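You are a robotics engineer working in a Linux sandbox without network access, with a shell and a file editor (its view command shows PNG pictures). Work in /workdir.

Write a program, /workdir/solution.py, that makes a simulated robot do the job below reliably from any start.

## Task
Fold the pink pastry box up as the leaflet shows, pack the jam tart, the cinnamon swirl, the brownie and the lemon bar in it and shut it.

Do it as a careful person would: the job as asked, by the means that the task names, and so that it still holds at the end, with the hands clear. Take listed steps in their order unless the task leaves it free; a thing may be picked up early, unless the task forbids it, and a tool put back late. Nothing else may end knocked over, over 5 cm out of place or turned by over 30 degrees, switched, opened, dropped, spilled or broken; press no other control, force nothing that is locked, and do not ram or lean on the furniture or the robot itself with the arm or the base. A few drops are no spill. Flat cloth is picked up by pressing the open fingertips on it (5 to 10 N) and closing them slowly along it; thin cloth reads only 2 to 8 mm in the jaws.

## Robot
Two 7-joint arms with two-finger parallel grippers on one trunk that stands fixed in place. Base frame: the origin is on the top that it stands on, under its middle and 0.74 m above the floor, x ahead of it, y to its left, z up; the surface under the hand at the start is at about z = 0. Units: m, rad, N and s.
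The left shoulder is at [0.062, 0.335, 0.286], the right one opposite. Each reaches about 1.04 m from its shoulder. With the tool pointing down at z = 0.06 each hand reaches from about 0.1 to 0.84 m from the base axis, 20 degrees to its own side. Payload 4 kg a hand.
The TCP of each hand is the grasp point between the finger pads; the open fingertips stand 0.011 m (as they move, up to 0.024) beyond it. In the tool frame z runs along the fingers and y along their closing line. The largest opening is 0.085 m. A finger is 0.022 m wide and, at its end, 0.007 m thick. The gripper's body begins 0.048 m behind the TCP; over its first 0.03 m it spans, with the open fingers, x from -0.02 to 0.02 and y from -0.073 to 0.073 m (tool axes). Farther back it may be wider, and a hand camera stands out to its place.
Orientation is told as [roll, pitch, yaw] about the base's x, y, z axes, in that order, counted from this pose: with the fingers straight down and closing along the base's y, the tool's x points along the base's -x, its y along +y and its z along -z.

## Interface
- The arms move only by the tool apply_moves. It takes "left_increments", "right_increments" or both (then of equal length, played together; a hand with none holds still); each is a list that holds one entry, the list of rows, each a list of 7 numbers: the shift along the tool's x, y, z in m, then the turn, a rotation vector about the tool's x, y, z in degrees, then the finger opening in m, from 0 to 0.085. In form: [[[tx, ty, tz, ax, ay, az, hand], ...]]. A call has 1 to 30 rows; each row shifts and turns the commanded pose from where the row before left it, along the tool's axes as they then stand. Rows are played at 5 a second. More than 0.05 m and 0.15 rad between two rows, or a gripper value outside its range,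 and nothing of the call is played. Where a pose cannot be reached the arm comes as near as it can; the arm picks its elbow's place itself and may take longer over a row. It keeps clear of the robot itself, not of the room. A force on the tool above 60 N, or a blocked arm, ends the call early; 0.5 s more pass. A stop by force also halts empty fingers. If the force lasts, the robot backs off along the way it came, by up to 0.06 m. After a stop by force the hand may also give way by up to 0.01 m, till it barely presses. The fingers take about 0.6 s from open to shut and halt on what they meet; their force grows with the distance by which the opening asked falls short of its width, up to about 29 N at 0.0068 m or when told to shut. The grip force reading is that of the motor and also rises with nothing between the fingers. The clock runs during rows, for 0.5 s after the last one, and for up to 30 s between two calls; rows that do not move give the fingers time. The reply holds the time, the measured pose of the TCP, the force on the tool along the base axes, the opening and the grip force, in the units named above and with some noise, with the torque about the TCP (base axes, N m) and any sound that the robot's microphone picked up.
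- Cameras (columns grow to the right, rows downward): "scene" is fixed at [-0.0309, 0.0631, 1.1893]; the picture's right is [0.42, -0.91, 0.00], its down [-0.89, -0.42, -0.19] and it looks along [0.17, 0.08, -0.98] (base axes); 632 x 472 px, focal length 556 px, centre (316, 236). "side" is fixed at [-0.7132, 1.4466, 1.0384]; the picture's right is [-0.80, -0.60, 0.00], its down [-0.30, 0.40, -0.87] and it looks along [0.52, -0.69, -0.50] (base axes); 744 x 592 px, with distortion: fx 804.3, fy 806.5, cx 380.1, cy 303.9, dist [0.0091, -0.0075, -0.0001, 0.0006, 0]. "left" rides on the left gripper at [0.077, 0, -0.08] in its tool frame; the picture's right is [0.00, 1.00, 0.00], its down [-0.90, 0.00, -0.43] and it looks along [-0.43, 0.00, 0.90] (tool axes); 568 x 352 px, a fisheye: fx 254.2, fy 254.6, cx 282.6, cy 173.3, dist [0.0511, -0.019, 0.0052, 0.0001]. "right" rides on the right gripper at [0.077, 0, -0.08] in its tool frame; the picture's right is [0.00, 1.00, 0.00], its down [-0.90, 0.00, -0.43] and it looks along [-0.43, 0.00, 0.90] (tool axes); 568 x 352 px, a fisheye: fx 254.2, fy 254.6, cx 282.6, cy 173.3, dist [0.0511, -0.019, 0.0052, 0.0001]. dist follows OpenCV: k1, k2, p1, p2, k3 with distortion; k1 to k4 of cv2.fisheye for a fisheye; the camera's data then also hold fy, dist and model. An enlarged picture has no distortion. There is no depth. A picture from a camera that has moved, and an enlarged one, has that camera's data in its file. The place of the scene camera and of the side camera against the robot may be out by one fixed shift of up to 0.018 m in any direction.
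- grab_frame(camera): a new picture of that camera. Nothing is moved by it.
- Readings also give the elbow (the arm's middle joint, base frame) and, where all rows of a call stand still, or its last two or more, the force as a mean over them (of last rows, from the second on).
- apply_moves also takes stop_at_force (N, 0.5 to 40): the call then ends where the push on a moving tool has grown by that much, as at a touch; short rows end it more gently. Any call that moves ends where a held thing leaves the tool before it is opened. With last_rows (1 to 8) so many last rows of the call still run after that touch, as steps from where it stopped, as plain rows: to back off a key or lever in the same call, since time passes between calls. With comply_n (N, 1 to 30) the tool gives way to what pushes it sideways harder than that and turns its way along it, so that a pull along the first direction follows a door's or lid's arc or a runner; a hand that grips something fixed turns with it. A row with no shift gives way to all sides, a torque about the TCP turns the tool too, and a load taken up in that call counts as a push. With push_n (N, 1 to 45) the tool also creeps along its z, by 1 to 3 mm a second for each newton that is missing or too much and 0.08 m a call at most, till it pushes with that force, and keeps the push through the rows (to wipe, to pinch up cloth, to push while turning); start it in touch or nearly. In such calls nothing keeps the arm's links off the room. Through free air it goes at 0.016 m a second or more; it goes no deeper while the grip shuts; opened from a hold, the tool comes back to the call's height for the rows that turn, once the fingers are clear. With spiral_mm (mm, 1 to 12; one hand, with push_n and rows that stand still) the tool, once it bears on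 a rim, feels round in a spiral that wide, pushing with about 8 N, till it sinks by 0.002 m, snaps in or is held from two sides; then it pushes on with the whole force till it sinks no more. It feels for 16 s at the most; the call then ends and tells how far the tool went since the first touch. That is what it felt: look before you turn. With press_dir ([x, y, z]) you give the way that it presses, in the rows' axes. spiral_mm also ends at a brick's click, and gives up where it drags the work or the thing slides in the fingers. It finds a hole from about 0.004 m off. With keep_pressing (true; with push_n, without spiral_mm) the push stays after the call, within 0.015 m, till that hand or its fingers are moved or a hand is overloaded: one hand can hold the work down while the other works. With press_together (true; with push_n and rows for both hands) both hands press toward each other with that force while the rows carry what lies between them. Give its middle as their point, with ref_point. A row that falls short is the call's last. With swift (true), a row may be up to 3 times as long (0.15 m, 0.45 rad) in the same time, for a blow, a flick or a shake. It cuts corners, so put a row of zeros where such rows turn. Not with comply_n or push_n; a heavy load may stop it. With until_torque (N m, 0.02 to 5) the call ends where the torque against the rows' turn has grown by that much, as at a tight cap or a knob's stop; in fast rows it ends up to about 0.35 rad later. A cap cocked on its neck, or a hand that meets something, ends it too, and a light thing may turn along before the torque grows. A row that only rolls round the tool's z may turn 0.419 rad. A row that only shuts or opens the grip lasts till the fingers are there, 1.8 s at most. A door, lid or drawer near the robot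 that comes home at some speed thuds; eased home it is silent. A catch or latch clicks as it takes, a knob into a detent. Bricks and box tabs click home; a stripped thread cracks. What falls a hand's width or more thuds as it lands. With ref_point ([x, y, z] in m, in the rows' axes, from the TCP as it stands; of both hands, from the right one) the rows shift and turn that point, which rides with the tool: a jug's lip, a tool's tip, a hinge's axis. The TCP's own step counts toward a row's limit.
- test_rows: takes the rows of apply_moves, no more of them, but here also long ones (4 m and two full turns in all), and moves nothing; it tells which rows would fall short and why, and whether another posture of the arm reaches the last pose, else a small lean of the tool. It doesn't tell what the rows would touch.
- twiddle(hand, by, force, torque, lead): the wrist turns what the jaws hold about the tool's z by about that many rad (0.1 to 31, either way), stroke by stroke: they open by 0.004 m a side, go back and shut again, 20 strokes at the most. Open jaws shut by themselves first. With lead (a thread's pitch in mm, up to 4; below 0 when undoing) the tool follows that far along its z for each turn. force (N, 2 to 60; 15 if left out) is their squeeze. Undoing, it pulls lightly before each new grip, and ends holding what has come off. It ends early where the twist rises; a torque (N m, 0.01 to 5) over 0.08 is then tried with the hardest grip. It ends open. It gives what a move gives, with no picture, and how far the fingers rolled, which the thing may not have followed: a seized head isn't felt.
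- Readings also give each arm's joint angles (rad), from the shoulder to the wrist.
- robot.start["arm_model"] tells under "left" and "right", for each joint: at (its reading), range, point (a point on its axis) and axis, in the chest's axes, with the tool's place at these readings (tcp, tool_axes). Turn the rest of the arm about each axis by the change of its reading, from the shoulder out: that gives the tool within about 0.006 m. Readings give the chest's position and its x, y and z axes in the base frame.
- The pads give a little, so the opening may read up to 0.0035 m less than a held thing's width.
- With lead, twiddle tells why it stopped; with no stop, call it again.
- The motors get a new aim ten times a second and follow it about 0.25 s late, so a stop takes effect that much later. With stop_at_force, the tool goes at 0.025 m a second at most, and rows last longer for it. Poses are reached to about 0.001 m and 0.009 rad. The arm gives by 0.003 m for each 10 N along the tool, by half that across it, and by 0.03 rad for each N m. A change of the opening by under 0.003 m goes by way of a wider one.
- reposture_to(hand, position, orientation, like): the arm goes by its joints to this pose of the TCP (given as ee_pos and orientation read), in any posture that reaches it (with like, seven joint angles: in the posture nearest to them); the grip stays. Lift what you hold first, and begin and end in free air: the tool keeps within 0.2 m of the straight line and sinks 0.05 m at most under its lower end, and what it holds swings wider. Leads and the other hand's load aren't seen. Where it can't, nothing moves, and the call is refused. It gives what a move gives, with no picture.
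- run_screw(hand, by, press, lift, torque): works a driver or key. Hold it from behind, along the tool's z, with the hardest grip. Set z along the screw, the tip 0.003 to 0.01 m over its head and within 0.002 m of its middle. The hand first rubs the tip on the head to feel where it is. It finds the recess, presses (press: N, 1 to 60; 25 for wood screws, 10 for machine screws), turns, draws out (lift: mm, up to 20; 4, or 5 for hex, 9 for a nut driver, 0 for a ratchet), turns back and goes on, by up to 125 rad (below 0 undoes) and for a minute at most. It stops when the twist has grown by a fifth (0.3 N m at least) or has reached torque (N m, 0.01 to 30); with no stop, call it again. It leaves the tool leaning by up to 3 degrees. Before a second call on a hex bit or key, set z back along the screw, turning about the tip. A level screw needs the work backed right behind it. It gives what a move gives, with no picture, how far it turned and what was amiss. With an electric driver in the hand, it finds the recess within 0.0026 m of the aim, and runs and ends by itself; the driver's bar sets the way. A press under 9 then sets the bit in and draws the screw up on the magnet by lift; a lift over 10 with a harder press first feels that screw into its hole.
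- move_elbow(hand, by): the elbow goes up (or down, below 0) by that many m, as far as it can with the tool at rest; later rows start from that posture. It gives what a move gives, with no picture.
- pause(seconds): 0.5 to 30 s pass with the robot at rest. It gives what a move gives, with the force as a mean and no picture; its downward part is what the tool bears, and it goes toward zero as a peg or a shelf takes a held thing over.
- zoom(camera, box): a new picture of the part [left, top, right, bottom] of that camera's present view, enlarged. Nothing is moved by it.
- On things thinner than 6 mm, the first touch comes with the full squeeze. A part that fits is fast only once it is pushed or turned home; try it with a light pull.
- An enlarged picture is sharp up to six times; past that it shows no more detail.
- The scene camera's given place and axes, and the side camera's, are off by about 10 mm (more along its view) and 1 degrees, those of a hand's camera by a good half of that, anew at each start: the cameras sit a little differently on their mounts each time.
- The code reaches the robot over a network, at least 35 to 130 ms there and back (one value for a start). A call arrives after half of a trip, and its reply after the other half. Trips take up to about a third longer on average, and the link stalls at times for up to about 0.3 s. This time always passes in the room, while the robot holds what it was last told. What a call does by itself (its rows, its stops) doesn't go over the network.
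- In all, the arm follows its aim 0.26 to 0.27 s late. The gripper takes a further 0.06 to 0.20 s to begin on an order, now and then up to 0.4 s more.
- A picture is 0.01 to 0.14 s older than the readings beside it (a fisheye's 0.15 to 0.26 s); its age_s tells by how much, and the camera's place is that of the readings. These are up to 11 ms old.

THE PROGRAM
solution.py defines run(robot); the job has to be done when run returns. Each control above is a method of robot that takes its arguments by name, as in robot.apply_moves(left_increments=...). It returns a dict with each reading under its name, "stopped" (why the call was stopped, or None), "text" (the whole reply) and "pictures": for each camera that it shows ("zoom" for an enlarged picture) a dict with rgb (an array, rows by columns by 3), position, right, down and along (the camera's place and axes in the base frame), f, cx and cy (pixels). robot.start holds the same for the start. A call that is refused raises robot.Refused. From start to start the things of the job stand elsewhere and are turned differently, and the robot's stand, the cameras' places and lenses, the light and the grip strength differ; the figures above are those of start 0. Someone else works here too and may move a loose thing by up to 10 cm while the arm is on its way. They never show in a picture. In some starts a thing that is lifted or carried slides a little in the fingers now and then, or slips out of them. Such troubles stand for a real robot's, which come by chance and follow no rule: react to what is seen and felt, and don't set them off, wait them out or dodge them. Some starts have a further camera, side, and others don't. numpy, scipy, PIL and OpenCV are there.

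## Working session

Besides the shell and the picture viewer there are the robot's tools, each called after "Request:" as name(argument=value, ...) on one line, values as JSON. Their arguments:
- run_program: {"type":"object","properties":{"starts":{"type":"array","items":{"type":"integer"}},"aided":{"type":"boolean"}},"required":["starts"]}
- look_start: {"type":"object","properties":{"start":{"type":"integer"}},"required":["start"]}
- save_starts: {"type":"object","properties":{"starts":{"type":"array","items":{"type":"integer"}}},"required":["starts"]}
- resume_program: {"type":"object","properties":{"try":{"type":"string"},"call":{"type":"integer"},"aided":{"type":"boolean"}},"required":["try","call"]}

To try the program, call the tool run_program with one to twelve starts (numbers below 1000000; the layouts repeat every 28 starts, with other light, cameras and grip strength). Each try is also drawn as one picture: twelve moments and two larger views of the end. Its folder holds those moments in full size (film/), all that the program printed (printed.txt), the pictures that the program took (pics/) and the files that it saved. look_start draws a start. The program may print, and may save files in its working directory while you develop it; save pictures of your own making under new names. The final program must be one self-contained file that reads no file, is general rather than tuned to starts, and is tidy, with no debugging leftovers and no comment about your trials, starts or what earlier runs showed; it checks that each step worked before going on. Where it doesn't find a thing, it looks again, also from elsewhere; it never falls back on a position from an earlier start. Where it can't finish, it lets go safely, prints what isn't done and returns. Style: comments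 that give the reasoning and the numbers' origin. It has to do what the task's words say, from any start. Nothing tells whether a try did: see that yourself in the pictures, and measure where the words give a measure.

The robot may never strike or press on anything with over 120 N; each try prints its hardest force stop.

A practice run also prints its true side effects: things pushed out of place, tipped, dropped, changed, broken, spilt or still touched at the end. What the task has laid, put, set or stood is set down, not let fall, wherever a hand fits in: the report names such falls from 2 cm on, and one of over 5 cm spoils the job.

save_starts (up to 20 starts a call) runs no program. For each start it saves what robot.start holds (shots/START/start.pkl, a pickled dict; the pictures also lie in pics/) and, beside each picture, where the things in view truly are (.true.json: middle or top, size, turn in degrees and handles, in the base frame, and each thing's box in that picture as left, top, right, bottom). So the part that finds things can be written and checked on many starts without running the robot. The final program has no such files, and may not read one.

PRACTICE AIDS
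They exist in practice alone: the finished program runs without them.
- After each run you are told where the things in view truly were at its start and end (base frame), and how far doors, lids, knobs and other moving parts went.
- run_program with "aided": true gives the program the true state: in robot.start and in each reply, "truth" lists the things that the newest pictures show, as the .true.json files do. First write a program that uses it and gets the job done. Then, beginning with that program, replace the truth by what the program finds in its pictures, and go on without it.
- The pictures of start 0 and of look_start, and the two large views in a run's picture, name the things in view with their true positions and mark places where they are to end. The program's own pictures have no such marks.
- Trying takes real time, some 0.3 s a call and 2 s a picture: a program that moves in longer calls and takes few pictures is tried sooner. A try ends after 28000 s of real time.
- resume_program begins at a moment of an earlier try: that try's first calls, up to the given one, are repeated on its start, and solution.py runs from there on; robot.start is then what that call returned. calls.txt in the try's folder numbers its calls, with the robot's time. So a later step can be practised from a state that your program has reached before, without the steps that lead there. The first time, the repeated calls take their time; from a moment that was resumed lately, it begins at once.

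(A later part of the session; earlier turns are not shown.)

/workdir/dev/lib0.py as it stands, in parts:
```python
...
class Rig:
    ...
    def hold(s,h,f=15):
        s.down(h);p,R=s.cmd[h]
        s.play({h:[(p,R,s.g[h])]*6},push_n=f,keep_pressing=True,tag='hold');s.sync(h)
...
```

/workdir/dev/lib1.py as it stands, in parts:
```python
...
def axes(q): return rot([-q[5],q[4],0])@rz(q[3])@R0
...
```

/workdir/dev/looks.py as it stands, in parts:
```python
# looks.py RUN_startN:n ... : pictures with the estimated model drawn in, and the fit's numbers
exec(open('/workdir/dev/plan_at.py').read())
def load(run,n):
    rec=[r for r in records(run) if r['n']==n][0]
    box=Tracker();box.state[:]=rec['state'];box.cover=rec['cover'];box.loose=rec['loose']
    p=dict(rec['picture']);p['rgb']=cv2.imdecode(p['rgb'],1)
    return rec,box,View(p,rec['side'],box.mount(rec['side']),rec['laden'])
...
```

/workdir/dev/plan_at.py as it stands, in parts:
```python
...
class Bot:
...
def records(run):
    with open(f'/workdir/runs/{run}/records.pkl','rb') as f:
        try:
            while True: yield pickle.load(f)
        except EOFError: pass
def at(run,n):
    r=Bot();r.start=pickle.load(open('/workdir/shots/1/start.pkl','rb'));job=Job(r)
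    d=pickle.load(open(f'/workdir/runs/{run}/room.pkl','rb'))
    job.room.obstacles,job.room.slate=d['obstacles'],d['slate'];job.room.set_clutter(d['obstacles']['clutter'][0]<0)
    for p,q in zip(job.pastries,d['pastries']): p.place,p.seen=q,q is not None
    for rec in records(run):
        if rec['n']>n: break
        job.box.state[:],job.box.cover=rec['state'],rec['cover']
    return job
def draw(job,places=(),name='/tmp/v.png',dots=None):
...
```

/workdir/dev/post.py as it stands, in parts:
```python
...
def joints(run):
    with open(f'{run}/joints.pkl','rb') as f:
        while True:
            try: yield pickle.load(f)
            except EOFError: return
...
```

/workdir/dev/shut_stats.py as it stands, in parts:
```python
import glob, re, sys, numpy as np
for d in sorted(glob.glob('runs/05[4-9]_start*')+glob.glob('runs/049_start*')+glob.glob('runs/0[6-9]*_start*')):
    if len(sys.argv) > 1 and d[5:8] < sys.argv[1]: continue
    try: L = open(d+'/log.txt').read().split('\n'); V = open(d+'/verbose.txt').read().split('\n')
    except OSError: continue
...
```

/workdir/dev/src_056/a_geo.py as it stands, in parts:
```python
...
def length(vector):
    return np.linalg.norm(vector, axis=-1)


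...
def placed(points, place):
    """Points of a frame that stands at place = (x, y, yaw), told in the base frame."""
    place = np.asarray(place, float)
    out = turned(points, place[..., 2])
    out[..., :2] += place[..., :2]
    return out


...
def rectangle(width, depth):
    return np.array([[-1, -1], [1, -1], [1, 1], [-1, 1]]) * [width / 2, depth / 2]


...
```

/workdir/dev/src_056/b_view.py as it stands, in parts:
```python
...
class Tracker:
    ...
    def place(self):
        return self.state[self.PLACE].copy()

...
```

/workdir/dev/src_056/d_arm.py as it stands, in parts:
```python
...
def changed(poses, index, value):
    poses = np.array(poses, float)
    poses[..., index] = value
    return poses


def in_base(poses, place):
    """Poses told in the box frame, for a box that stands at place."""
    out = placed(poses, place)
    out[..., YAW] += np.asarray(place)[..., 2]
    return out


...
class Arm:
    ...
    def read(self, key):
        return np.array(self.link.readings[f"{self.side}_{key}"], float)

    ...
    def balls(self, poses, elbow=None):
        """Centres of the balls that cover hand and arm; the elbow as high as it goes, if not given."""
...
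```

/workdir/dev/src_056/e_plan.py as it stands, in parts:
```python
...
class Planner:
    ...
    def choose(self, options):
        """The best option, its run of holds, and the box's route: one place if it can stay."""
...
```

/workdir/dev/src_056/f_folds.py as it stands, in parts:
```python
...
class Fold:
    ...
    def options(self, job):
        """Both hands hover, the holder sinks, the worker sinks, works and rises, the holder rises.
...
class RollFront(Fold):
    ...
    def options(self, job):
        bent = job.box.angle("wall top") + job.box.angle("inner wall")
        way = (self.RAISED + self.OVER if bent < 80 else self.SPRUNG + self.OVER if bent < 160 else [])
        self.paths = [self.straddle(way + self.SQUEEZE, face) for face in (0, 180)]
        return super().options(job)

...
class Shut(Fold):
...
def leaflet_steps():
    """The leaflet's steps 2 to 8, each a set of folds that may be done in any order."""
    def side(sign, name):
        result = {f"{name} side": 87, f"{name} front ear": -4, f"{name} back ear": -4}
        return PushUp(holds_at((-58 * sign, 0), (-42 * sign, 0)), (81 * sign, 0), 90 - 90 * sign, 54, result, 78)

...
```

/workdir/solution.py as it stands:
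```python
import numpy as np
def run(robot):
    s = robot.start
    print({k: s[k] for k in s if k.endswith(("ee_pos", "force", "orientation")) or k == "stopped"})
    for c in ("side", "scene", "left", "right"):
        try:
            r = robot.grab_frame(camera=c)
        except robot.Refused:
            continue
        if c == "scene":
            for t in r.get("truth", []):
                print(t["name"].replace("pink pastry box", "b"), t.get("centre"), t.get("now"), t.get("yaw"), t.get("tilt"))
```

```bash
cd /workdir && cat > dev/kin.py <<'E'
# exec: joint points of the real arms from readings
import pickle, numpy as np
from scipy.spatial.transform import Rotation as _R
_M = pickle.load(open('/workdir/shots/1/start.pkl','rb'))['arm_model']
def joint_points(side, q, chest=(0,0,285.8)):
    m = _M[side]
    pts = 1000*np.array(m['point'] + [m['tcp']]); axes = np.array(m['axis'], float); tool = np.array(m['tool_axes'], float)
    for i in range(7):
        r = _R.from_rotvec(axes[i]/np.linalg.norm(axes[i])*(q[i]-m['at'][i]))
        pts[i+1:] = pts[i] + r.apply(pts[i+1:]-pts[i]); axes[i+1:] = r.apply(axes[i+1:]) if i < 6 else axes[i+1:]; tool = r.apply(tool)
    return pts + chest, axes, tool
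def readings(run):
    out = {}
    with open(f'/workdir/runs/{run}/joints.pkl','rb') as f:
        try:
            while True:
                n, r = pickle.load(f); out[n] = r
        except EOFError: pass
    return out
E
cat > dev/rb_stats.py <<'E'
exec(open('dev/plan_at.py').read()); exec(open('dev/kin.py').read())
import re
rb = [f for w, fs in leaflet_steps() for f in fs if type(f) is RaiseBack][0]
r=Bot();r.start=pickle.load(open('/workdir/shots/1/start.pkl','rb'));job=Job(r)
arms={a.side[0]:a for a in job.arms}
for d in sorted(glob.glob('runs/05[3-9]_start*')+glob.glob('runs/049_start*')+glob.glob('runs/0[6-9]*_start*')):
    if len(sys.argv) > 1 and d[5:8] < sys.argv[1]: continue
    try: L=open(d+'/log.txt').read().split('\n'); R=readings(d[5:]); V=open(d+'/verbose.txt').read().split('\n')
    except OSError: continue
    ch=[(int(re.search(r'#(\d+)',l)[1]),l) for l in L if 'choose' in l]
    for (n,l),(n2,_) in zip(ch,ch[1:]+[(10**6,'')]):
        m=re.search(r'choose back wall (\w) \[([^\]]*)\] hold \[([^\]]*)\] \[([^\]]*)\] -> stay',l)
        if not m: continue
        pins=[int(v.split()[0][1:]) for v in V if ' pin ' in v and n<int(v.split()[0][1:])<n2]
        if not pins: continue
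        w=arms[m[1]]; h=arms['l' if m[1]=='r' else 'r']
        face=float(m[2].split()[0]); hold=np.array(m[3].split(),float); place=np.array(m[4].split(),float)
        rd=R[pins[-1]]
        refused=[x for x in L if 'TEST' in x and n<int(re.search(r'#(\d+)',x)[1])<=n2]
        path=in_base(rb.paths[int(face==180)],place)
        hp=np.array([*1000*np.array(rd[h.side+'_ee_pos']),hold[2]+place[2],hold[3],0])
        B=w.balls(path); Hi=h.balls(hp); Ha=h.balls(hp,1000*np.array(rd[h.side+'_elbow']))
        def g(H):
            D=length(B[:,:,None]-H)-RADII[:,None]-RADII
            D=D[4:7]
            i=np.unravel_index(D.argmin(),D.shape); DL=D.copy(); DL[:,HAND,HAND]=999; j=np.unravel_index(DL.argmin(),D.shape)
            return f"{D.min():4.0f}{tuple(map(int,i))} links {DL.min():4.0f}{tuple(map(int,j))}"
        we=1000*np.array(rd[w.side+'_elbow'])-w.balls(changed(path[0],Z,1000*rd[w.side+'_ee_pos'][2]))[ELBOW]
        print(d[5:].replace('start',''),m[1],int(face),hold,place,g(Hi),'|',g(Ha),'we',we,'REFUSED '+re.search(r'by ([\d.]+)',refused[0])[1] if refused else '')
E
python3 dev/rb_stats.py | sed -E 's/ +/ /g; s/\. / /g; s/\.\]/]/g; s/, /,/g'
```

```text
049_31 l 0 [-25 -30 90 12] [460 68 86] -3(2,13,19) links -3(2,13,19) | -19(2,13,19) links -19(2,13,19) we [12 9 -2] REFUSED 0.033
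049_31 l 0 [-25 -30 90 12] [461 68 86] -4(2,13,19) links -4(2,13,19) | 14(2,13,19) links 14(2,13,19) we [62 30 -9] 
049_33 r 0 [ 25 -30 270 -12] [ 386 75 -166] 37(2,5,13) links 94(2,16,19) | 37(2,5,13) links 104(2,16,19) we [ 16 -39 -3] 
049_57 l 0 [ 25 -30 90 12] [ 319 -193 25] 41(2,18,20) links 41(2,18,20) | 43(2,8,17) links 76(2,18,20) we [71 28 -9] 
049_58 r 0 [ 25 -30 90 12] [ 224 -146 -116] 44(2,8,17) links 97(0,24,18) | 44(2,8,17) links 81(2,13,19) we [ 14 -70 -11] 
049_64 l 0 [ 25 -30 90 12] [246 126 -93] 44(2,8,17) links 91(0,24,18) | 44(2,8,17) links 72(2,16,19) we [-27 -58 -6] 
053_32 l 180 [-25 -30 270 -12] [248 -39 -52] 42(2,0,12) links 81(2,18,20) | 42(2,0,12) links 86(2,18,20) we [20 32 -7] 
053_34 r 0 [-25 -30 270 -12] [ 361 88 -147] 38(2,5,12) links 90(2,17,19) | 38(2,5,12) links 97(2,17,19) we [ 23 -49 -4] 
053_38 r 0 [-25 -30 270 -12] [ 292 22 -158] 37(2,5,12) links 89(2,17,19) | 37(2,5,12) links 94(2,17,19) we [ 10 -24 -2] 
053_39 r 0 [ 25 -30 90 12] [392 151 125] 32(2,18,20) links 32(2,18,20) | 0(2,18,20) links 0(2,18,20) we [-15 5 2] REFUSED 0.023
053_39 r 0 [ 25 -30 90 12] [391 150 125] 32(2,18,20) links 32(2,18,20) | 44(2,8,17) links 57(2,18,20) we [ 66 -21 -9] 
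053_40 l 0 [-25 -30 90 12] [442 -22 81] 6(2,13,19) links 6(2,13,19) | 24(2,13,19) links 24(2,13,19) we [68 20 -9] 
053_41 r 0 [ 25 -30 270 -12] [ 375 54 -154] 38(2,5,13) links 97(2,17,19) | 38(2,5,13) links 101(2,16,19) we [ 27 -68 -11] 
053_84 l 180 [ 25 -30 270 -12] [446 -22 -12] 41(2,0,13) links 108(2,16,19) | 41(2,0,13) links 124(2,16,19) we [14 54 -7] 
053_84 l 180 [ 25 -30 90 12] [446 -20 -10] 42(2,3,17) links 104(2,16,19) | 42(2,3,17) links 92(2,16,19) we [10 39 -4] 
054_34 r 0 [-4 -4 45 12] [ 373 93 -152] 12(2,8,17) links 59(2,16,19) | 12(2,8,17) links 62(2,13,19) we [ 23 -41 -4] 
054_37 l 180 [-0 -5 90 12] [400 -73 2] 17(2,3,17) links 69(2,16,19) | 17(2,3,17) links 52(2,16,19) we [15 36 -1] 
054_38 r 0 [-4 -4 45 12] [ 378 188 -177] 13(2,8,17) links 35(2,18,20) | 13(2,8,17) links 55(2,16,19) we [ 52 -62 -10] 
054_42 r 0 [-4 -4 45 12] [ 418 -28 -156] 11(2,8,17) links 77(2,13,19) | 11(2,8,17) links 70(2,16,19) we [ 8 -44 -4] 
054_43 r 0 [-28 -4 45 12] [261 -26 -54] 18(2,13,18) links 34(2,13,19) | 18(2,13,18) links 23(2,13,19) we [ 57 -44 -12] 
054_55 r 0 [-4 -4 45 12] [ 370 -34 -170] 12(2,8,17) links 70(2,13,19) | 12(2,8,17) links 58(2,16,19) we [ 8 -45 -5] 
055_44 r 0 [-4 -4 45 12] [ 310 -91 -163] 13(2,8,17) links 76(2,13,19) | 13(2,8,17) links 74(2,13,19) we [ 1 -30 -2] 
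055_45 r 0 [-4 -4 45 12] [247 -17 -59] 8(2,8,17) links 24(2,13,19) | 8(2,8,17) links 14(2,13,19) we [ 35 -29 -6] 
055_46 r 0 [-4 -4 45 12] [ 377 7 -153] 11(2,8,17) links 70(2,13,19) | 11(2,8,17) links 67(2,13,19) we [ 12 -38 -4] 
055_48 r 0 [-4 -4 45 12] [ 378 10 -154] 11(2,8,17) links 70(2,13,19) | 11(2,8,17) links 62(2,16,19) we [ 12 -38 -3] 
055_49 l 0 [ 28 -4 135 12] [ 293 -209 17] 8(2,18,20) links 8(2,18,20) | 29(2,8,17) links 44(2,18,20) we [71 32 -9] 
055_50 r 0 [-28 -4 45 12] [ 308 133 -138] 19(2,13,18) links 48(2,13,19) | 19(2,13,18) links 52(2,13,19) we [ 21 -32 -4] 
055_51 l 180 [-0 -5 90 12] [430 -53 13] 17(2,3,17) links 67(2,16,19) | 17(2,3,17) links 91(2,16,19) we [25 52 -5] 
055_52 l 180 [ 28 -4 135 12] [ 353 -256 -33] 18(2,12,18) links 39(2,18,20) | 18(2,12,18) links 20(2,18,20) we [31 35 -3] 
055_53 l 0 [-28 -4 45 12] [ 483 -139 83] -7(2,13,19) links -7(2,13,19) | -8(2,13,19) links -8(2,13,19) we [16 3 -1] REFUSED 0.012
055_53 l 0 [-28 -4 45 12] [ 484 -140 83] -10(2,13,19) links -10(2,13,19) | -2(2,13,19) links -2(2,13,19) we [58 22 -7] 
055_54 l 0 [-4 -4 45 12] [458 -17 75] -5(2,13,19) links -5(2,13,19) | -29(2,13,19) links -29(2,13,19) we [29 15 -2] REFUSED 0.023
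055_54 l 0 [-4 -4 45 12] [459 -16 75] -5(2,13,19) links -5(2,13,19) | 11(2,8,17) links 13(2,13,19) we [ 70 34 -10] 
057_117 r 0 [-4 -4 45 12] [ 385 34 -156] 14(2,8,17) links 70(2,13,19) | 14(2,8,17) links 61(2,16,19) we [ 15 -44 -7] 
057_119 r 180 [ 28 -4 135 12] [468 70 86] -14(2,12,19) links -14(2,12,19) | -27(2,12,19) links -27(2,12,19) we [ 8 1 -1] REFUSED 0.025
057_119 r 180 [ 28 -4 135 12] [469 70 86] -17(2,12,19) links -17(2,12,19) | -9(2,12,19) links -9(2,12,19) we [ 54 -11 -8] 
057_119 l 0 [-4 -4 45 12] [499 21 87] -24(2,13,19) links -24(2,13,19) | -46(2,13,19) links -46(2,13,19) we [31 18 0] REFUSED 0.082
```

```bash
cd /workdir && awk '{n=substr($1,2)+0} n>=386&&n<=403' runs/057_start119/verbose.txt | sed -E 's/ +/ /g; s/\[ /[/g; s/ (Rs|Ls|T|I|Rbe|Lbe)=-?[0-9]+//g' | cut -c1-170; echo; awk '{n=substr($1,2)+0} n>=112&&n<=128' runs/057_start119/verbose.txt | sed -E 's/ +/ /g; s/\[ /[/g; s/ (Rs|Ls|T|I|Rbe|Lbe|Rfe|Lfe)=-?[0-9]+//g' | cut -c1-170
```

```text
#388 900 sink r [-1.5 260.6 76.3] F [-0.5 -0.8 0.9] g 60.3/0 | [209 82 95] q [57 34 -19 105 15 43 3]
#389 904 sink r [1.1 261.2 4.9] F [0.3 0.2 -0.3] g 60.3/0 | [208 85 24] q [60 43 -15 107 19 32 -1]
#390 906 move r [1.8 248.8 20.7] F [-0.8 -2.2 0.1] g 1.8/14 L=2 Fl=87 | [222 85 45] q [58 41 -16 106 18 36 2]
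#391 907 perform r [1.9 248.7 20.8] F [-1.7 -3.5 0.7] g 1.8/15 | [222 85 45] q [58 41 -16 106 18 36 2]
#392 909 perform r [1.7 240.9 66.7] F [0.6 -5.8 -1.5] g 1.8/15 B=13 L=6 Fl=70 | [229 84 91] q [56 36 -18 103 16 43 4]
#393 911 perform r [1.4 221.5 108.4] F [0.1 -4. -2.8] g 1.8/15 B=24 L=11 Fl=55 | [249 83 132] q [52 33 -20 99 14 51 9]
#394 913 perform r [1.1 192.5 144.8] F [2.1 -2.6 -4.3] g 1.8/15 B=41 L=7 Fl=42 | [278 81 169] q [48 31 -21 94 12 57 14]
#395 915 perform r [0.9 155.4 171.8] F [-0.2 -1.4 -6.3] g 1.8/14 B=57 L=6 Fl=28 | [315 79 196] q [44 31 -21 88 12 63 19]
#396 917 perform r [0.8 111.2 189.8] F [0. -0.9 -6.5] g 1.8/15 B=72 L=5 Fl=13 | [359 77 214] q [41 33 -21 82 12 68 23]
#397 918 perform r [0.2 69.1 197.1] F [-1.4 0.8 -8.5] g 1.8/16 B=86 L=4 | [401 74 221] q [38 36 -20 75 12 72 28]
#398 920 let_go r [0.8 69.4 200.2] F [0. -0.8 -0.4] g 22.4/0 B=79 L=4 Fl=27 | [402 74 224] q [38 35 -20 75 12 71 28]
#399 921 rise r [0.5 69.3 203.6] F [-0.6 0.3 0.1] g 22.4/0 | [402 74 227] q [38 35 -20 75 12 72 28]
#400 922 rise l [26. 109.2 117.6] F [1.5 -1.2 -1.9] g 0.0/17 B=26 Fl=27 | [474 99 141] q [17 36 -8 90 -8 59 -61]
#401 928 travel l [377.1 289.4 432.9] F [0.2 0.3 -0.1] g 0.0/17 | [302 453 457] q [-14 -6 11 84 1 101 -65]
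#402 932 travel r [-529. 258.2 435.2] F [-0.9 -0.6 0.2] g 22.4/0 | [301 -454 459] q [-7 -6 17 84 2 101 34]
#403 939 travel l [76.3 229.6 158.6] F [0.2 0.5 0.4] g 0.0/17 | [351 150 183] q [18 15 -16 115 6 51 63]

#112 280 rise l [-48.5 48.2 119.5] F [-0.1 -0.9 -0.7] g 0.0/17 | [375 175 144] q [6 21 -25 117 13 44 -127]
#113 283 travel r [109.9 -49.7 156.7] F [-0.4 0.1 0.3] g 0.2/15 | [269 22 181] q [38 25 -29 104 14 55 8]
#115 296 travel l [-325.1 -38.5 437. ] F [0.2 -0.8 0.2] g 0.0/17 | [303 456 461] q [-26 -5 1 83 0 102 -114]
#116 300 travel r [-81.9 -0.2 125.2] F [-0.8 0.2 -0.7] g 30.1/0 | [328 211 148] q [62 48 -4 63 3 69 -69]
#118 302 sink r [-82.8 2.6 73.7] F [-0.6 0.8 -0.6] g 30.1/0 | [331 211 97] q [61 51 -4 67 3 62 -68]
#119 304 sink r [-82.2 -0.2 22.2] F [-0.1 0.6 -0.5] g 30.1/0 | [328 211 45] q [62 55 -3 69 3 57 -68]
#120 305 carry r [-81.3 -0.1 21.7] F [0.2 1. -0.5] g 2.0/15 | [328 211 46] q [62 55 -3 69 3 57 -68]
#121 312 carry r [-81.2 0.3 22.6] F [0.1 0.2 0.4] g 2.0/15 | [273 93 47] q [41 47 -36 99 37 45 23]
#122 313 carry r [-81.4 0.2 22.8] F [-1.2 -0.3 0. ] g 2.0/15 | [272 93 47] q [41 47 -36 99 37 45 23]
#123 314 carry r [-81.3 0.3 23.6] F [-0.6 0.2 0.4] g 30.0/0 | [272 93 47] q [41 47 -36 99 37 45 23]
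#124 316 rise r [-84.3 1.5 126.3] F [-0.1 -1.1 -0.4] g 30.0/0 | [269 93 150] q [37 38 -42 94 29 59 29]
#126 321 travel r [-299.6 -504.1 439.8] F [-0.1 -0.8 0.2] g 30.0/0 | [307 -455 463] q [-25 -5 2 82 0 102 54]
#127 324 travel l [23.7 48.1 126.9] F [0.1 0.4 -0.3] g 0.0/17 | [344 184 151] q [6 17 -25 122 10 43 -111]
#128 328 travel r [-116. -97.5 125.6] F [-0.8 0.1 -0.5] g 0.0/17 | [282 -12 149] q [31 21 -36 120 34 37 -64]
```

View /workdir/runs/057_start119/film.png

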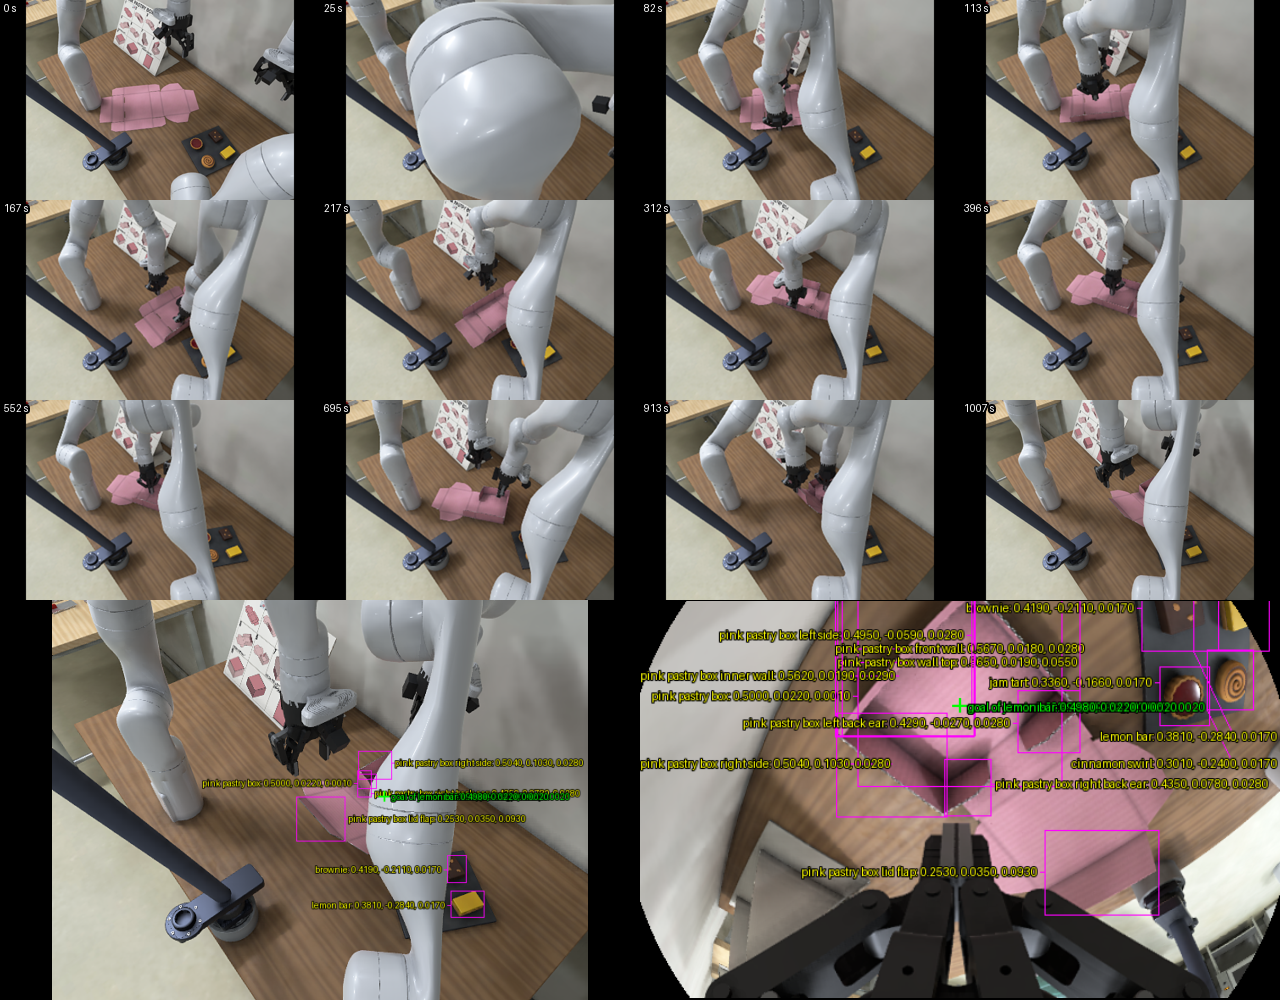

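```bash
cd /workdir && cat > /tmp/a.py <<'E'
exec(open('dev/plan_at.py').read())
run='057_start119'
d=pickle.load(open(f'runs/{run}/room.pkl','rb'))
for k in ('pastry box leaflet','serving slate'): print({a:b for a,b in d['truth'][k].items() if a in('centre','size','yaw')})
last={}
for r in records(run):
    for k in ('pastry box leaflet','serving slate','brownie'):
        t=r['things'].get(k)
        if t and last.get(k)!=(t['centre'],t['yaw']): print(r['n'],k,t['centre'],t['yaw'],t.get('tilt')); last[k]=(t['centre'],t['yaw'])
job=at(run,44)
draw(job,[np.array([223.3,170,-122]),np.array([323.9,8.2,-92.5])],'/tmp/a.png')
job=at(run,114)
draw(job,[np.array([330,130,a]) for a in (-60,-30,0,27)],'/tmp/b.png')
a,b=cv2.imread('/tmp/a.png'),cv2.imread('/tmp/b.png')
f=[cv2.imread(x) for x in sorted(glob.glob(f'runs/{run}/film/*.png'))]
top=np.hstack([cv2.resize(x,(475,356)) for x in (f[3],f[4],f[5],f[6])])
cv2.imwrite('/tmp/v.png',cv2.resize(np.vstack([np.hstack([a,b]),top]),None,fx=0.75,fy=0.75,interpolation=cv2.INTER_AREA))
E
python3 /tmp/a.py; grep -n " leg " runs/057_start119/log.txt | head -4;  awk '{n=substr($1,2)+0} n>=44&&n<=56' runs/057_start119/verbose.txt | sed -E 's/ +/ /g; s/\[ /[/g; s/ (Rs|Ls|T|I|Rbe|Lbe|Rfe|Lfe)=-?[0-9]+//g' | cut -c1-170
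```

```text
14:[113 #44]  leg r [ 81.5   0.  270. ] 9/9 (0.0s)
23:[196 #80]  leg r [-81.5   0.   90. ] 7/7 (0.0s)
31:[283 #114]  leg r [-81.5   0.  270. ] 18/18 (0.0s)
63:[605 #263]  leg l [81.5  0.  90. ] 5/5 (0.0s)
#45 122 travel r [80.1 1.3 125. ] F [0.3 0.8 -0.1] g 29.6/0 | [181 102 148] q [79 29 7 100 -4 51 -102]
#47 124 sink r [82.6 1.5 71.5] F [0.2 0.2 0.7] g 29.6/0 | [180 100 95] q [78 34 6 104 -5 43 -101]
#48 127 sink r [82.1 1. 23. ] F [-1.2 -0.3 -0.7] g 29.6/0 | [179 101 46] q [78 39 6 106 -6 36 -101]
#49 128 carry r [81.3 0.5 22.3] F [0.2 -0.6 -0.3] g 2.3/14 | [179 101 46] q [78 39 6 106 -6 36 -101]
#50 132 carry r [80.9 0.5 24.1] F [0.4 0.9 -0.6] g 2.3/15 | [322 -72 48] q [41 33 -5 121 6 27 -53]
#51 134 carry r [80.4 -0.4 24.9] F [0.1 0.3 -0.5] g 29.9/0 | [321 -71 48] q [41 33 -5 121 6 27 -53]
#52 135 rise r [82.5 0.1 125.6] F [-0.1 0.4 0.4] g 29.9/0 | [321 -73 149] q [39 20 -7 115 4 45 -51]
#54 140 travel r [41. -1.5 127.3] F [-0.6 -0.4 0.4] g 0.1/17 | [321 -37 151] q [48 18 9 120 -21 36 -116]
#55 143 travel l [-151.8 1.9 124.2] F [-0.5 0.2 -0.1] g 0.0/17 | [331 161 148] q [35 15 3 123 -1 42 -118]Traceback (most recent call last):
  File "/tmp/a.py", line 4, in <module>
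    for k in ('pastry box leaflet','serving slate'): print({a:b for a,b in d['truth'][k].items() if a in('centre','size','yaw')})
                                                                           ~~~~~~~~~~^^^
KeyError: 'pastry box leaflet'
```

View /tmp/v.png

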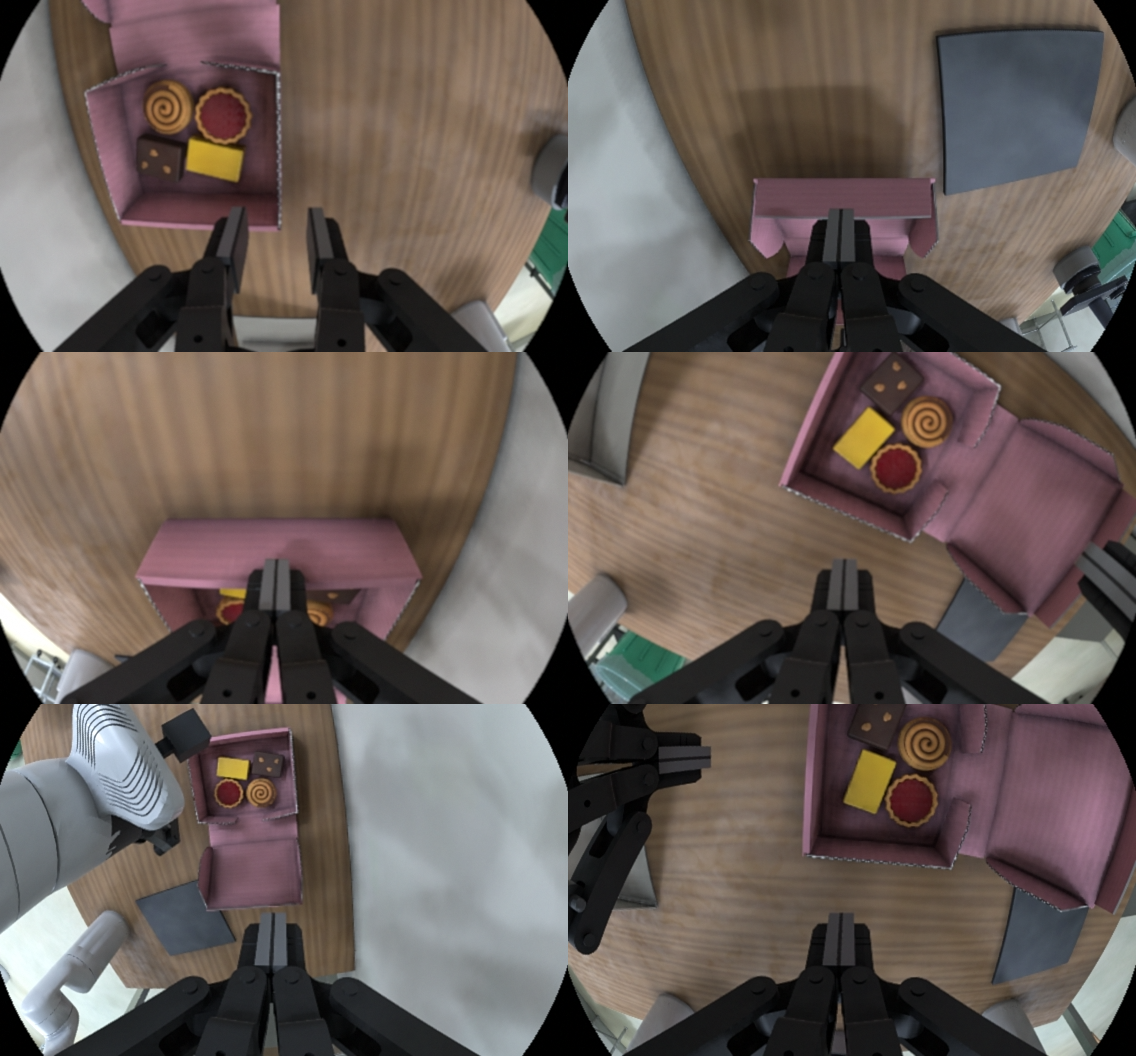

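```bash
cd /workdir && sed -i "s/^for k in ('pastry box leaflet','serving slate'): print.*//" /tmp/a.py && python3 /tmp/a.py
```

```text
6 serving slate [0.323, -0.217, 0.004] -105.0 0
6 brownie [0.378, -0.19, 0.017] -97.0 0
97 pastry box leaflet [0.502, 0.488, 0.133] -88.0 0
125 brownie [0.419, -0.211, 0.017] -111.0 0
129 pastry box leaflet [0.511, 0.545, 0.133] -93.0 0
```

View /tmp/v.png

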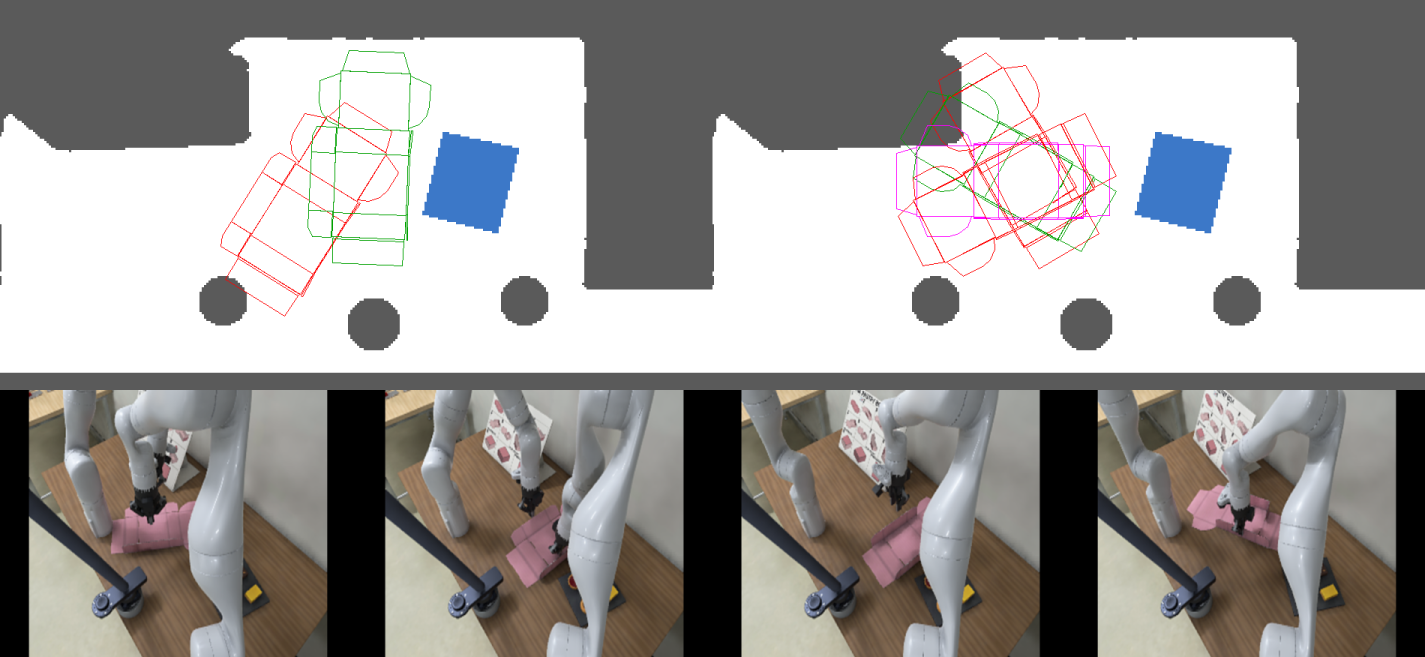

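```bash
cd /workdir && cat > solution.py <<'E'
def run(robot):
    seen = {}
    for c in ("side", "scene", "left", "right"):
        try:
            r = robot.grab_frame(camera=c)
        except robot.Refused:
            continue
        for t in r.get("truth", []):
            seen[t["name"]] = t
    for k in ("pastry box leaflet", "serving slate", "brownie", "pink pastry box"):
        print(k, {a: b for a, b in seen.get(k, {}).items() if a in ("centre", "yaw", "size")})
E
cat > /tmp/a.py <<'E'
exec(open('dev/plan_at.py').read())
run='057_start119'
job=at(run,114)
folds=leaflet_steps()[1][1][1:]
o,h,route=job.planner.choose([o for f in folds for o in f.options(job)])
print(route)
p=route
sm=np.vstack([p[:1],(p[:-2]+p[1:-1]+p[2:])/3,p[-1:]])
draw(job,sm,'/tmp/a.png',dots=placed(rectangle(20,20),np.array([502,488,-88.])))
print([r['things']['pastry box leaflet'] for r in records(run) if 'pastry box leaflet' in r['things']][0])
E
python3 /tmp/a.py | tr '\n' ' '
```

```text
[[324. 130. -93.]  [304. 110. -93.]  [284.  90. -93.]  [284.  70. -83.]  [284.  50. -73.]  [284.  30. -63.]  [264.  30. -53.]  [244.  30. -43.]  [224.  30. -33.]  [224.  50. -23.]  [224.  70. -23.]  [224.  90. -13.]  [244.  90.  -3.]  [264. 110.  -3.]  [284. 110.   7.]  [304. 110.  17.]  [324. 130.  17.]  [344. 130.  27.]] {'name': 'pastry box leaflet', 'centre': [0.502, 0.488, 0.133], 'size': [0.42, 0.193, 0.265], 'yaw': -88.0, 'tilt': 0, 'foot_top_z': [0.0, 0.265]} 
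```

Request:
resume_program(try="057_start119", call=114, aided=true)

```text
start 119: the program ran to its end; ended at 282 s after 4 calls; force stops 0; side effects: none; picture: runs/059_start119/film.png
truly, at the start (base frame, m): pink pastry box middle [0.222, 0.17, 0.001], turned -122.0 degrees; jam tart middle [0.288, -0.164, 0.017], turned -105.0 degrees; pink pastry box inside top [0.223, 0.17, 0.002], turned -122.0 degrees; cinnamon swirl middle [0.27, -0.246, 0.017], turned -65.0 degrees; brownie middle [0.378, -0.19, 0.017], turned -97.0 degrees; lemon bar middle [0.359, -0.271, 0.017], turned 175.0 degrees; pink pastry box lid middle [0.378, 0.073, 0.001], turned to 0.0 degrees (shut 90.0, open 0.0); pink pastry box back wall middle [0.302, 0.12, 0.001], turned to -0.0 degrees (shut 90.0, open 0.0); pink pastry box right lid wing middle [0.33, -0.012, 0.001], turned to 0.0 degrees (shut 90.0, open 0.0); pink pastry box lid flap middle [0.452, 0.027, 0.001], turned to 0.0 degrees (shut 90.0, open 0.0); pink pastry box left lid wing middle [0.433, 0.154, 0.001], turned to 0.0 degrees (shut 90.0, open 0.0); serving slate middle [0.323, -0.217, 0.004], turned -105.0 degrees; pink pastry box right back ear middle [0.244, 0.029, 0.001], turned to 0.0 degrees (shut 90.0, open 0.0); pink pastry box left back ear middle [0.358, 0.212, 0.001], turned to 0.0 degrees (shut 90.0, open 0.0); pink pastry box right side middle [0.165, 0.078, 0.001], turned to -0.0 degrees (shut 90.0, open 0.0); pink pastry box left side middle [0.279, 0.262, 0.001], turned to -0.0 degrees (shut 90.0, open 0.0)
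truly, at the end (base frame, m): pink pastry box middle [0.32, 0.129, 0.001], turned -93.0 degrees; jam tart middle [0.288, -0.164, 0.017], turned -105.0 degrees; pink pastry box inside top [0.321, 0.129, 0.002], turned -93.0 degrees; cinnamon swirl middle [0.27, -0.246, 0.017], turned -65.0 degrees; brownie middle [0.378, -0.19, 0.017], turned -97.0 degrees; lemon bar middle [0.359, -0.271, 0.017], turned 175.0 degrees; pink pastry box left back ear middle [0.417, 0.208, 0.028], turned to -0.5 degrees (shut 90.0, open 0.0); pink pastry box left side middle [0.324, 0.212, 0.028], turned to 85.6 degrees (shut 90.0, open 0.0); pink pastry box back wall middle [0.414, 0.124, 0.001], turned to 0.1 degrees (shut 90.0, open 0.0); pink pastry box right side middle [0.316, 0.046, 0.028], turned to 86.3 degrees (shut 90.0, open 0.0); pink pastry box right front ear middle [0.25, 0.079, 0.03], turned to 85.3 degrees (shut 90.0, open 0.0); pink pastry box right back ear middle [0.409, 0.039, 0.028], turned to -5.2 degrees (shut 90.0, open 0.0); pink pastry box left front ear middle [0.23, 0.217, 0.028], turned to -0.5 degrees (shut 90.0, open 0.0); pink pastry box lid middle [0.504, 0.12, 0.001], turned to -0.1 degrees (shut 90.0, open 0.0); pink pastry box left lid wing middle [0.512, 0.218, 0.001], turned to 0.1 degrees (shut 90.0, open 0.0); pink pastry box front wall middle [0.226, 0.134, 0.001], turned to 0.0 degrees (shut 90.0, open 0.0)
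truly, parts that move: pink pastry box lid turns from 90 (shut) to 0 (open) degrees: 0 at the start, -0.1 to 0 on the way, -0.1 at the end; pink pastry box back wall turns from 90 (shut) to 0 (open) degrees: -0 at the start, -0 to 0.2 on the way, 0.1 at the end; pink pastry box right lid wing turns from 90 (shut) to 0 (open) degrees: 0 at the start, 0 to 0 on the way, 0 at the end; pink pastry box lid flap turns from 90 (shut) to 0 (open) degrees: 0 at the start, 0 to 0 on the way, 0 at the end; pink pastry box left lid wing turns from 90 (shut) to 0 (open) degrees: 0 at the start, 0 to 0.1 on the way, 0.1 at the end; pink pastry box right back ear turns from 90 (shut) to 0 (open) degrees: 0 at the start, -17.2 to 0.1 on the way, -5.2 at the end; pink pastry box left back ear turns from 90 (shut) to 0 (open) degrees: 0 at the start, -14.5 to 0.2 on the way, -0.5 at the end; pink pastry box right side turns from 90 (shut) to 0 (open) degrees: -0 at the start, -0 to 145.4 on the way, 86.3 at the end
pastry box leaflet {}
serving slate {}
brownie {'centre': [0.378, -0.19, 0.017], 'size': [0.05, 0.04, 0.018], 'yaw': -97.0}
pink pastry box {'centre': [0.32, 0.129, 0.001], 'size': [0.162, 0.134, 0.002], 'yaw': -93.0}
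```

View /tmp/a.png

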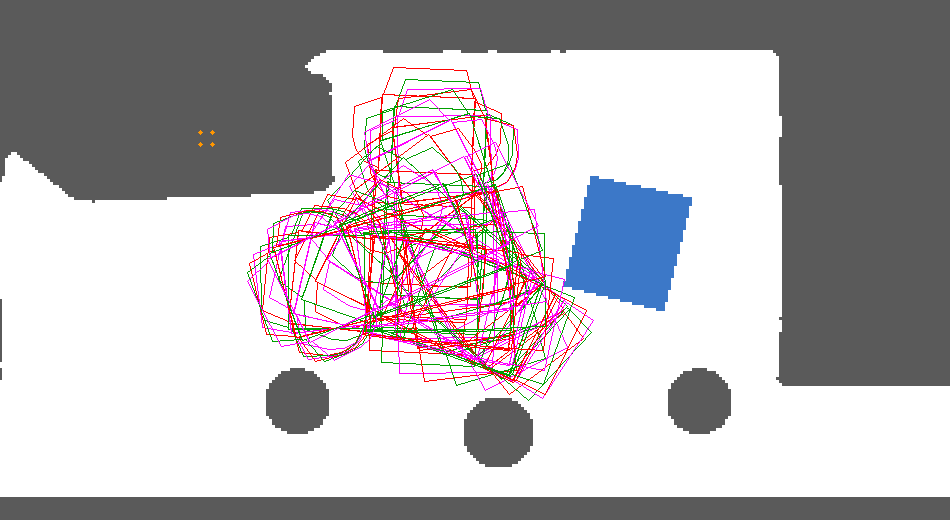

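```bash
cd /workdir && sed -n 28,36p runs/057_start119/log.txt | cut -c1-170; cat src/c_room.py
```

```text
[250 #103]   look rl err [-0.3  0.1  0.2]  | 
[283 #114]   INSPECT r err [-1.   0.4  0.2] | Rs=86 Ls=85 Rfe=84 | 
[283 #114] choose left front ear r [180. -12.] hold [ 25.  50. 225.   0.] [324.5 129.9 -92.8] -> [344.5 129.9  27.2] (8.6s)
[283 #114]  leg r [-81.5   0.  270. ] 18/18 (0.0s)
[300 #117]   look r err [-1.4  0.9  0.2]  | 
[312 #121]    MOVED jam tart [ 288. -164.   17.] -> [ 336. -166.   17.] -118.0 0
[312 #121]    MOVED cinnamon swirl [ 270. -246.   17.] -> [ 301. -240.   17.] -79.0 0
[312 #121]    MOVED brownie [ 378. -190.   17.] -> [ 419. -211.   17.] -111.0 0
[312 #121]    MOVED lemon bar [ 359. -271.   17.] -> [ 381. -284.   17.] 161.0 0


# ---------------------------------------------------------------------------- the room

SLATE = rectangle(170, 190)
SLATE_TOP = 8.0
PASTRY_HEIGHT = 18.0
SHOULDERS = {"left": np.array([62.0, 335, 286]), "right": np.array([62.0, -335, 286])}


class Room:
    """Whatever stands on or by the table: for each kind, its height and a map of the distance
    to its footprint. A place counts as taken until a picture has shown bare table there."""

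    GRID = Map((-300, -1000), (900, 1000), 5)
    CLUTTER_HEIGHT = 270   # the leaflet's stand is the tallest loose thing
    ROBOT = ("mast", "mast foot", "arm feet")   # flat card slides under these

    def __init__(self):
        xy = self.GRID.xy
        feet = np.min([length(xy - shoulder[:2]) for shoulder in SHOULDERS.values()], 0)
        self.obstacles = {
            "mast": (length(xy) - 25, np.inf),
            "mast foot": (length(xy - [10, 0]) - 60, 90),
            "arm feet": (feet - 55, 300),
            "clutter": (np.full(xy.shape[:2], -50.0), self.CLUTTER_HEIGHT),
        }
        self.slate, self.easel = None, np.zeros(xy.shape[:2])

    def learn(self, views, card):
        """Map the table from survey pictures; card lists the outlines of the blank's panels.
        False if they do not show the slate."""
        grid = self.GRID
        spots = [grid.spots(view, 0) for view in views]
        bare = np.max([ndimage.uniform_filter(v.sample(v.wood, s), 3) for v, s in zip(views, spots)], 0) > 0.6
        grey = np.max([v.sample(v.slate, s) for v, s in zip(views, spots)], 0) * ~bare
        blank = ndimage.binary_dilation(grid.drawn(card), iterations=2)
        parts = ndimage.label(ndimage.binary_opening(bare, iterations=2) | blank)[0]
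        free = parts == np.bincount(parts[blank]).argmax()
        corners = cv2.boxPoints(cv2.minAreaRect(grid.xy[free].astype(np.float32)))
        grey *= grid.drawn([corners])   # the floor is grey too
        bands = [((grey - (bare | blank)) / 2, -np.inf, 0), (free, 0, 25)]
        slate, (within, around) = grid.match([SLATE], np.arange(0, 180, 3), bands)
        if within < 0.1 or around < 0.5:
            return False
        self.move_slate(slate)
        self.measure_slate(views)
        free |= self.obstacles["slate"][0] < 20
        # The table stands against a wall, which is taken to rise from its far edge.
        a, b = sorted(corners[np.argsort(corners[:, 0])[2:]], key=lambda corner: corner[1])
        self.obstacles["wall"] = ((grid.xy - a) @ heading(bearing(b - a) + 90), np.inf)
        # A panel's width of card may overhang the near edge.
        self.obstacles["near edge"] = (grid.xy[..., 0] - np.sort(corners[:, 0])[1] + WALL, CARD)
        # The robot hides the strip that it stands on, and has entries of its own.
        free |= (grid.xy[..., 0] < 90) | (self.obstacles["arm feet"][0] < 50)
        self.set_clutter(ndimage.binary_opening(~free, iterations=2))
        return True

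    def set_clutter(self, taken):
        """The leaflet's easel faces the robot and leans back by 33 degrees, so in front of it the
        gap grows with the height. Two thirds of that are counted on."""
        distances = self.GRID.distances(taken)
        facing = -ndimage.gaussian_filter(distances, 1.5, order=(1, 0)) / self.GRID.cell
        self.obstacles["clutter"], self.easel = (distances, self.CLUTTER_HEIGHT), 0.43 * ramp(facing, 0.3, 1)

    def measure_slate(self, views):
        """Seek the slate near where it was, by the step from grey to table or card along its
        border. False, and no change, unless the pictures show most of that border."""
        grid, grey, other = Map(self.slate[:2] - 240, self.slate[:2] + 240, 2), 0, 0
        for view in views:
            spots, eye = grid.spots(view, 0.75 * SLATE_TOP), view.pose()[0]
            steep = length(grid.xy - eye[:2]) < 1.2 * eye[2]
            grey = grey + steep * view.sample(view.slate, spots)
            other = other + steep * view.sample(view.wood + view.pink, spots)
        evidence = (grey - other) / (grey + other + 0.3)
        slate, scores = grid.match([SLATE], self.slate[2] + np.arange(-30, 31, 1.5), [(evidence, -6, 0), (-evidence, 0, 6)])
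        if scores.sum() > 0.8:
            self.move_slate(slate)
        return scores.sum() > 0.8

    def move_slate(self, place, strays=()):
        """Pastries that have strayed onto the table count with it, with room for fingers round them."""
        self.slate = place
        taken = self.GRID.drawn([placed(SLATE, place)]) > 0
        for stray in strays:
            taken |= length(self.GRID.xy - stray[:2]) < 50
        self.obstacles["slate"] = (self.GRID.distances(taken), SLATE_TOP + PASTRY_HEIGHT)

    def gaps(self, points):
        """For each kind of obstacle, how far the points are from it; below 0 inside."""
        cells = np.round((points[..., :2] - self.GRID.low) / self.GRID.cell).astype(int)
        cells = np.ravel_multi_index(np.moveaxis(cells, -1, 0), self.GRID.xy.shape[:2], mode="clip")
        for kind, (distances, height) in self.obstacles.items():
            aside, above = distances.ravel()[cells], np.maximum(points[..., 2] - height, 0)
            if kind == "clutter":
                aside = aside + self.easel.ravel()[cells] * np.minimum(points[..., 2], height)
            yield kind, np.where(above > 0, np.hypot(np.maximum(aside, 0), above), aside)


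class Pastry:
    """A pastry's shape and looks, and its slot in the box.

    The outline's x is the way that the hand faces, so the jaws close across its width. The
    four slots were laid out to leave the most room between pastries, walls and opening
    fingers when they are filled in order, and to keep clear of the flap that tucks in at the
    front. Each slot faces so that a hand that leans back leans away from the walls.
    """

    def __init__(self, name, size, core, rim, slot):
        self.name, self.size, self.core, self.rim, self.slot = name, size, core, rim, np.array(slot, float)
        self.round = len(size) == 1
        self.outline = size[0] / 2 * heading(np.arange(0, 360, 15)) if self.round else rectangle(*size)
        self.place, self.foot, self.seen = None, SLATE_TOP, False
        self.taken = None   # the hand's pose in which it was last picked up
        self.missed = []    # the arms and poses that have failed to pick it up since

    def slot_in(self, box):
        return placed(self.slot, box.place) + box.place * UP

    def misfit(self, box):
        """About how far its corners are from where they belong; a degree moves them by half a mm."""
        off = self.place - self.slot_in(box)
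        return length(off[:2]) + (0 if self.round else abs(wrap(2 * off[2])) / 4)

    def locate(self, views, centre, radius, foot, cell=1.0):
        """Seek it within radius of centre, standing at the height foot. Its colours are mostly
        those of its top, but its near side shows too, so it is taken to lie a little lower."""
        grid = Map(centre[:2] - radius - 45, centre[:2] + radius + 45, cell)
        sums, seen = 0, 0
        for view in views:
            spots = grid.spots(view, foot + 0.7 * PASTRY_HEIGHT)
            # Only steep rays count, and not the rows from 200 on, where the dark fingers are.
            eye, colours = view.pose()[0], view.pastry_colours()
            weight = view.sample(view.coloured, spots) * (length(grid.xy - eye[:2]) < eye[2]) * (spots[..., 1] < 200)
            sums = sums + weight * [view.sample(colours[key], spots) for key in (self.core, self.rim, "cake")]
            seen = seen + weight
        core, rim, cake = sums / (seen + 0.05)
        yaws = [0] if self.round else np.arange(0, 180, 3 * cell)
        place, scores = grid.match([self.outline], yaws, [(core, -np.inf, -10), (rim, -6, 0), (-cake, 0, 8)])
        found = scores[0] > 0.55 and scores[1] + scores[2] > 0.17
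        if found:
            self.place, self.foot, self.seen = place, foot, True
        return found


def order_of_packing():
    return [Pastry("brownie", (50, 40), "chocolate", "cake", (-43, -12, -15)),
            Pastry("lemon bar", (54, 34), "lemon", "cake", (15, -15, -15)),
            Pastry("cinnamon swirl", (50,), "crust", "cake", (-25, 34, 100)),
            Pastry("jam tart", (51,), "filling", "crust", (34, 29, 43))]
```

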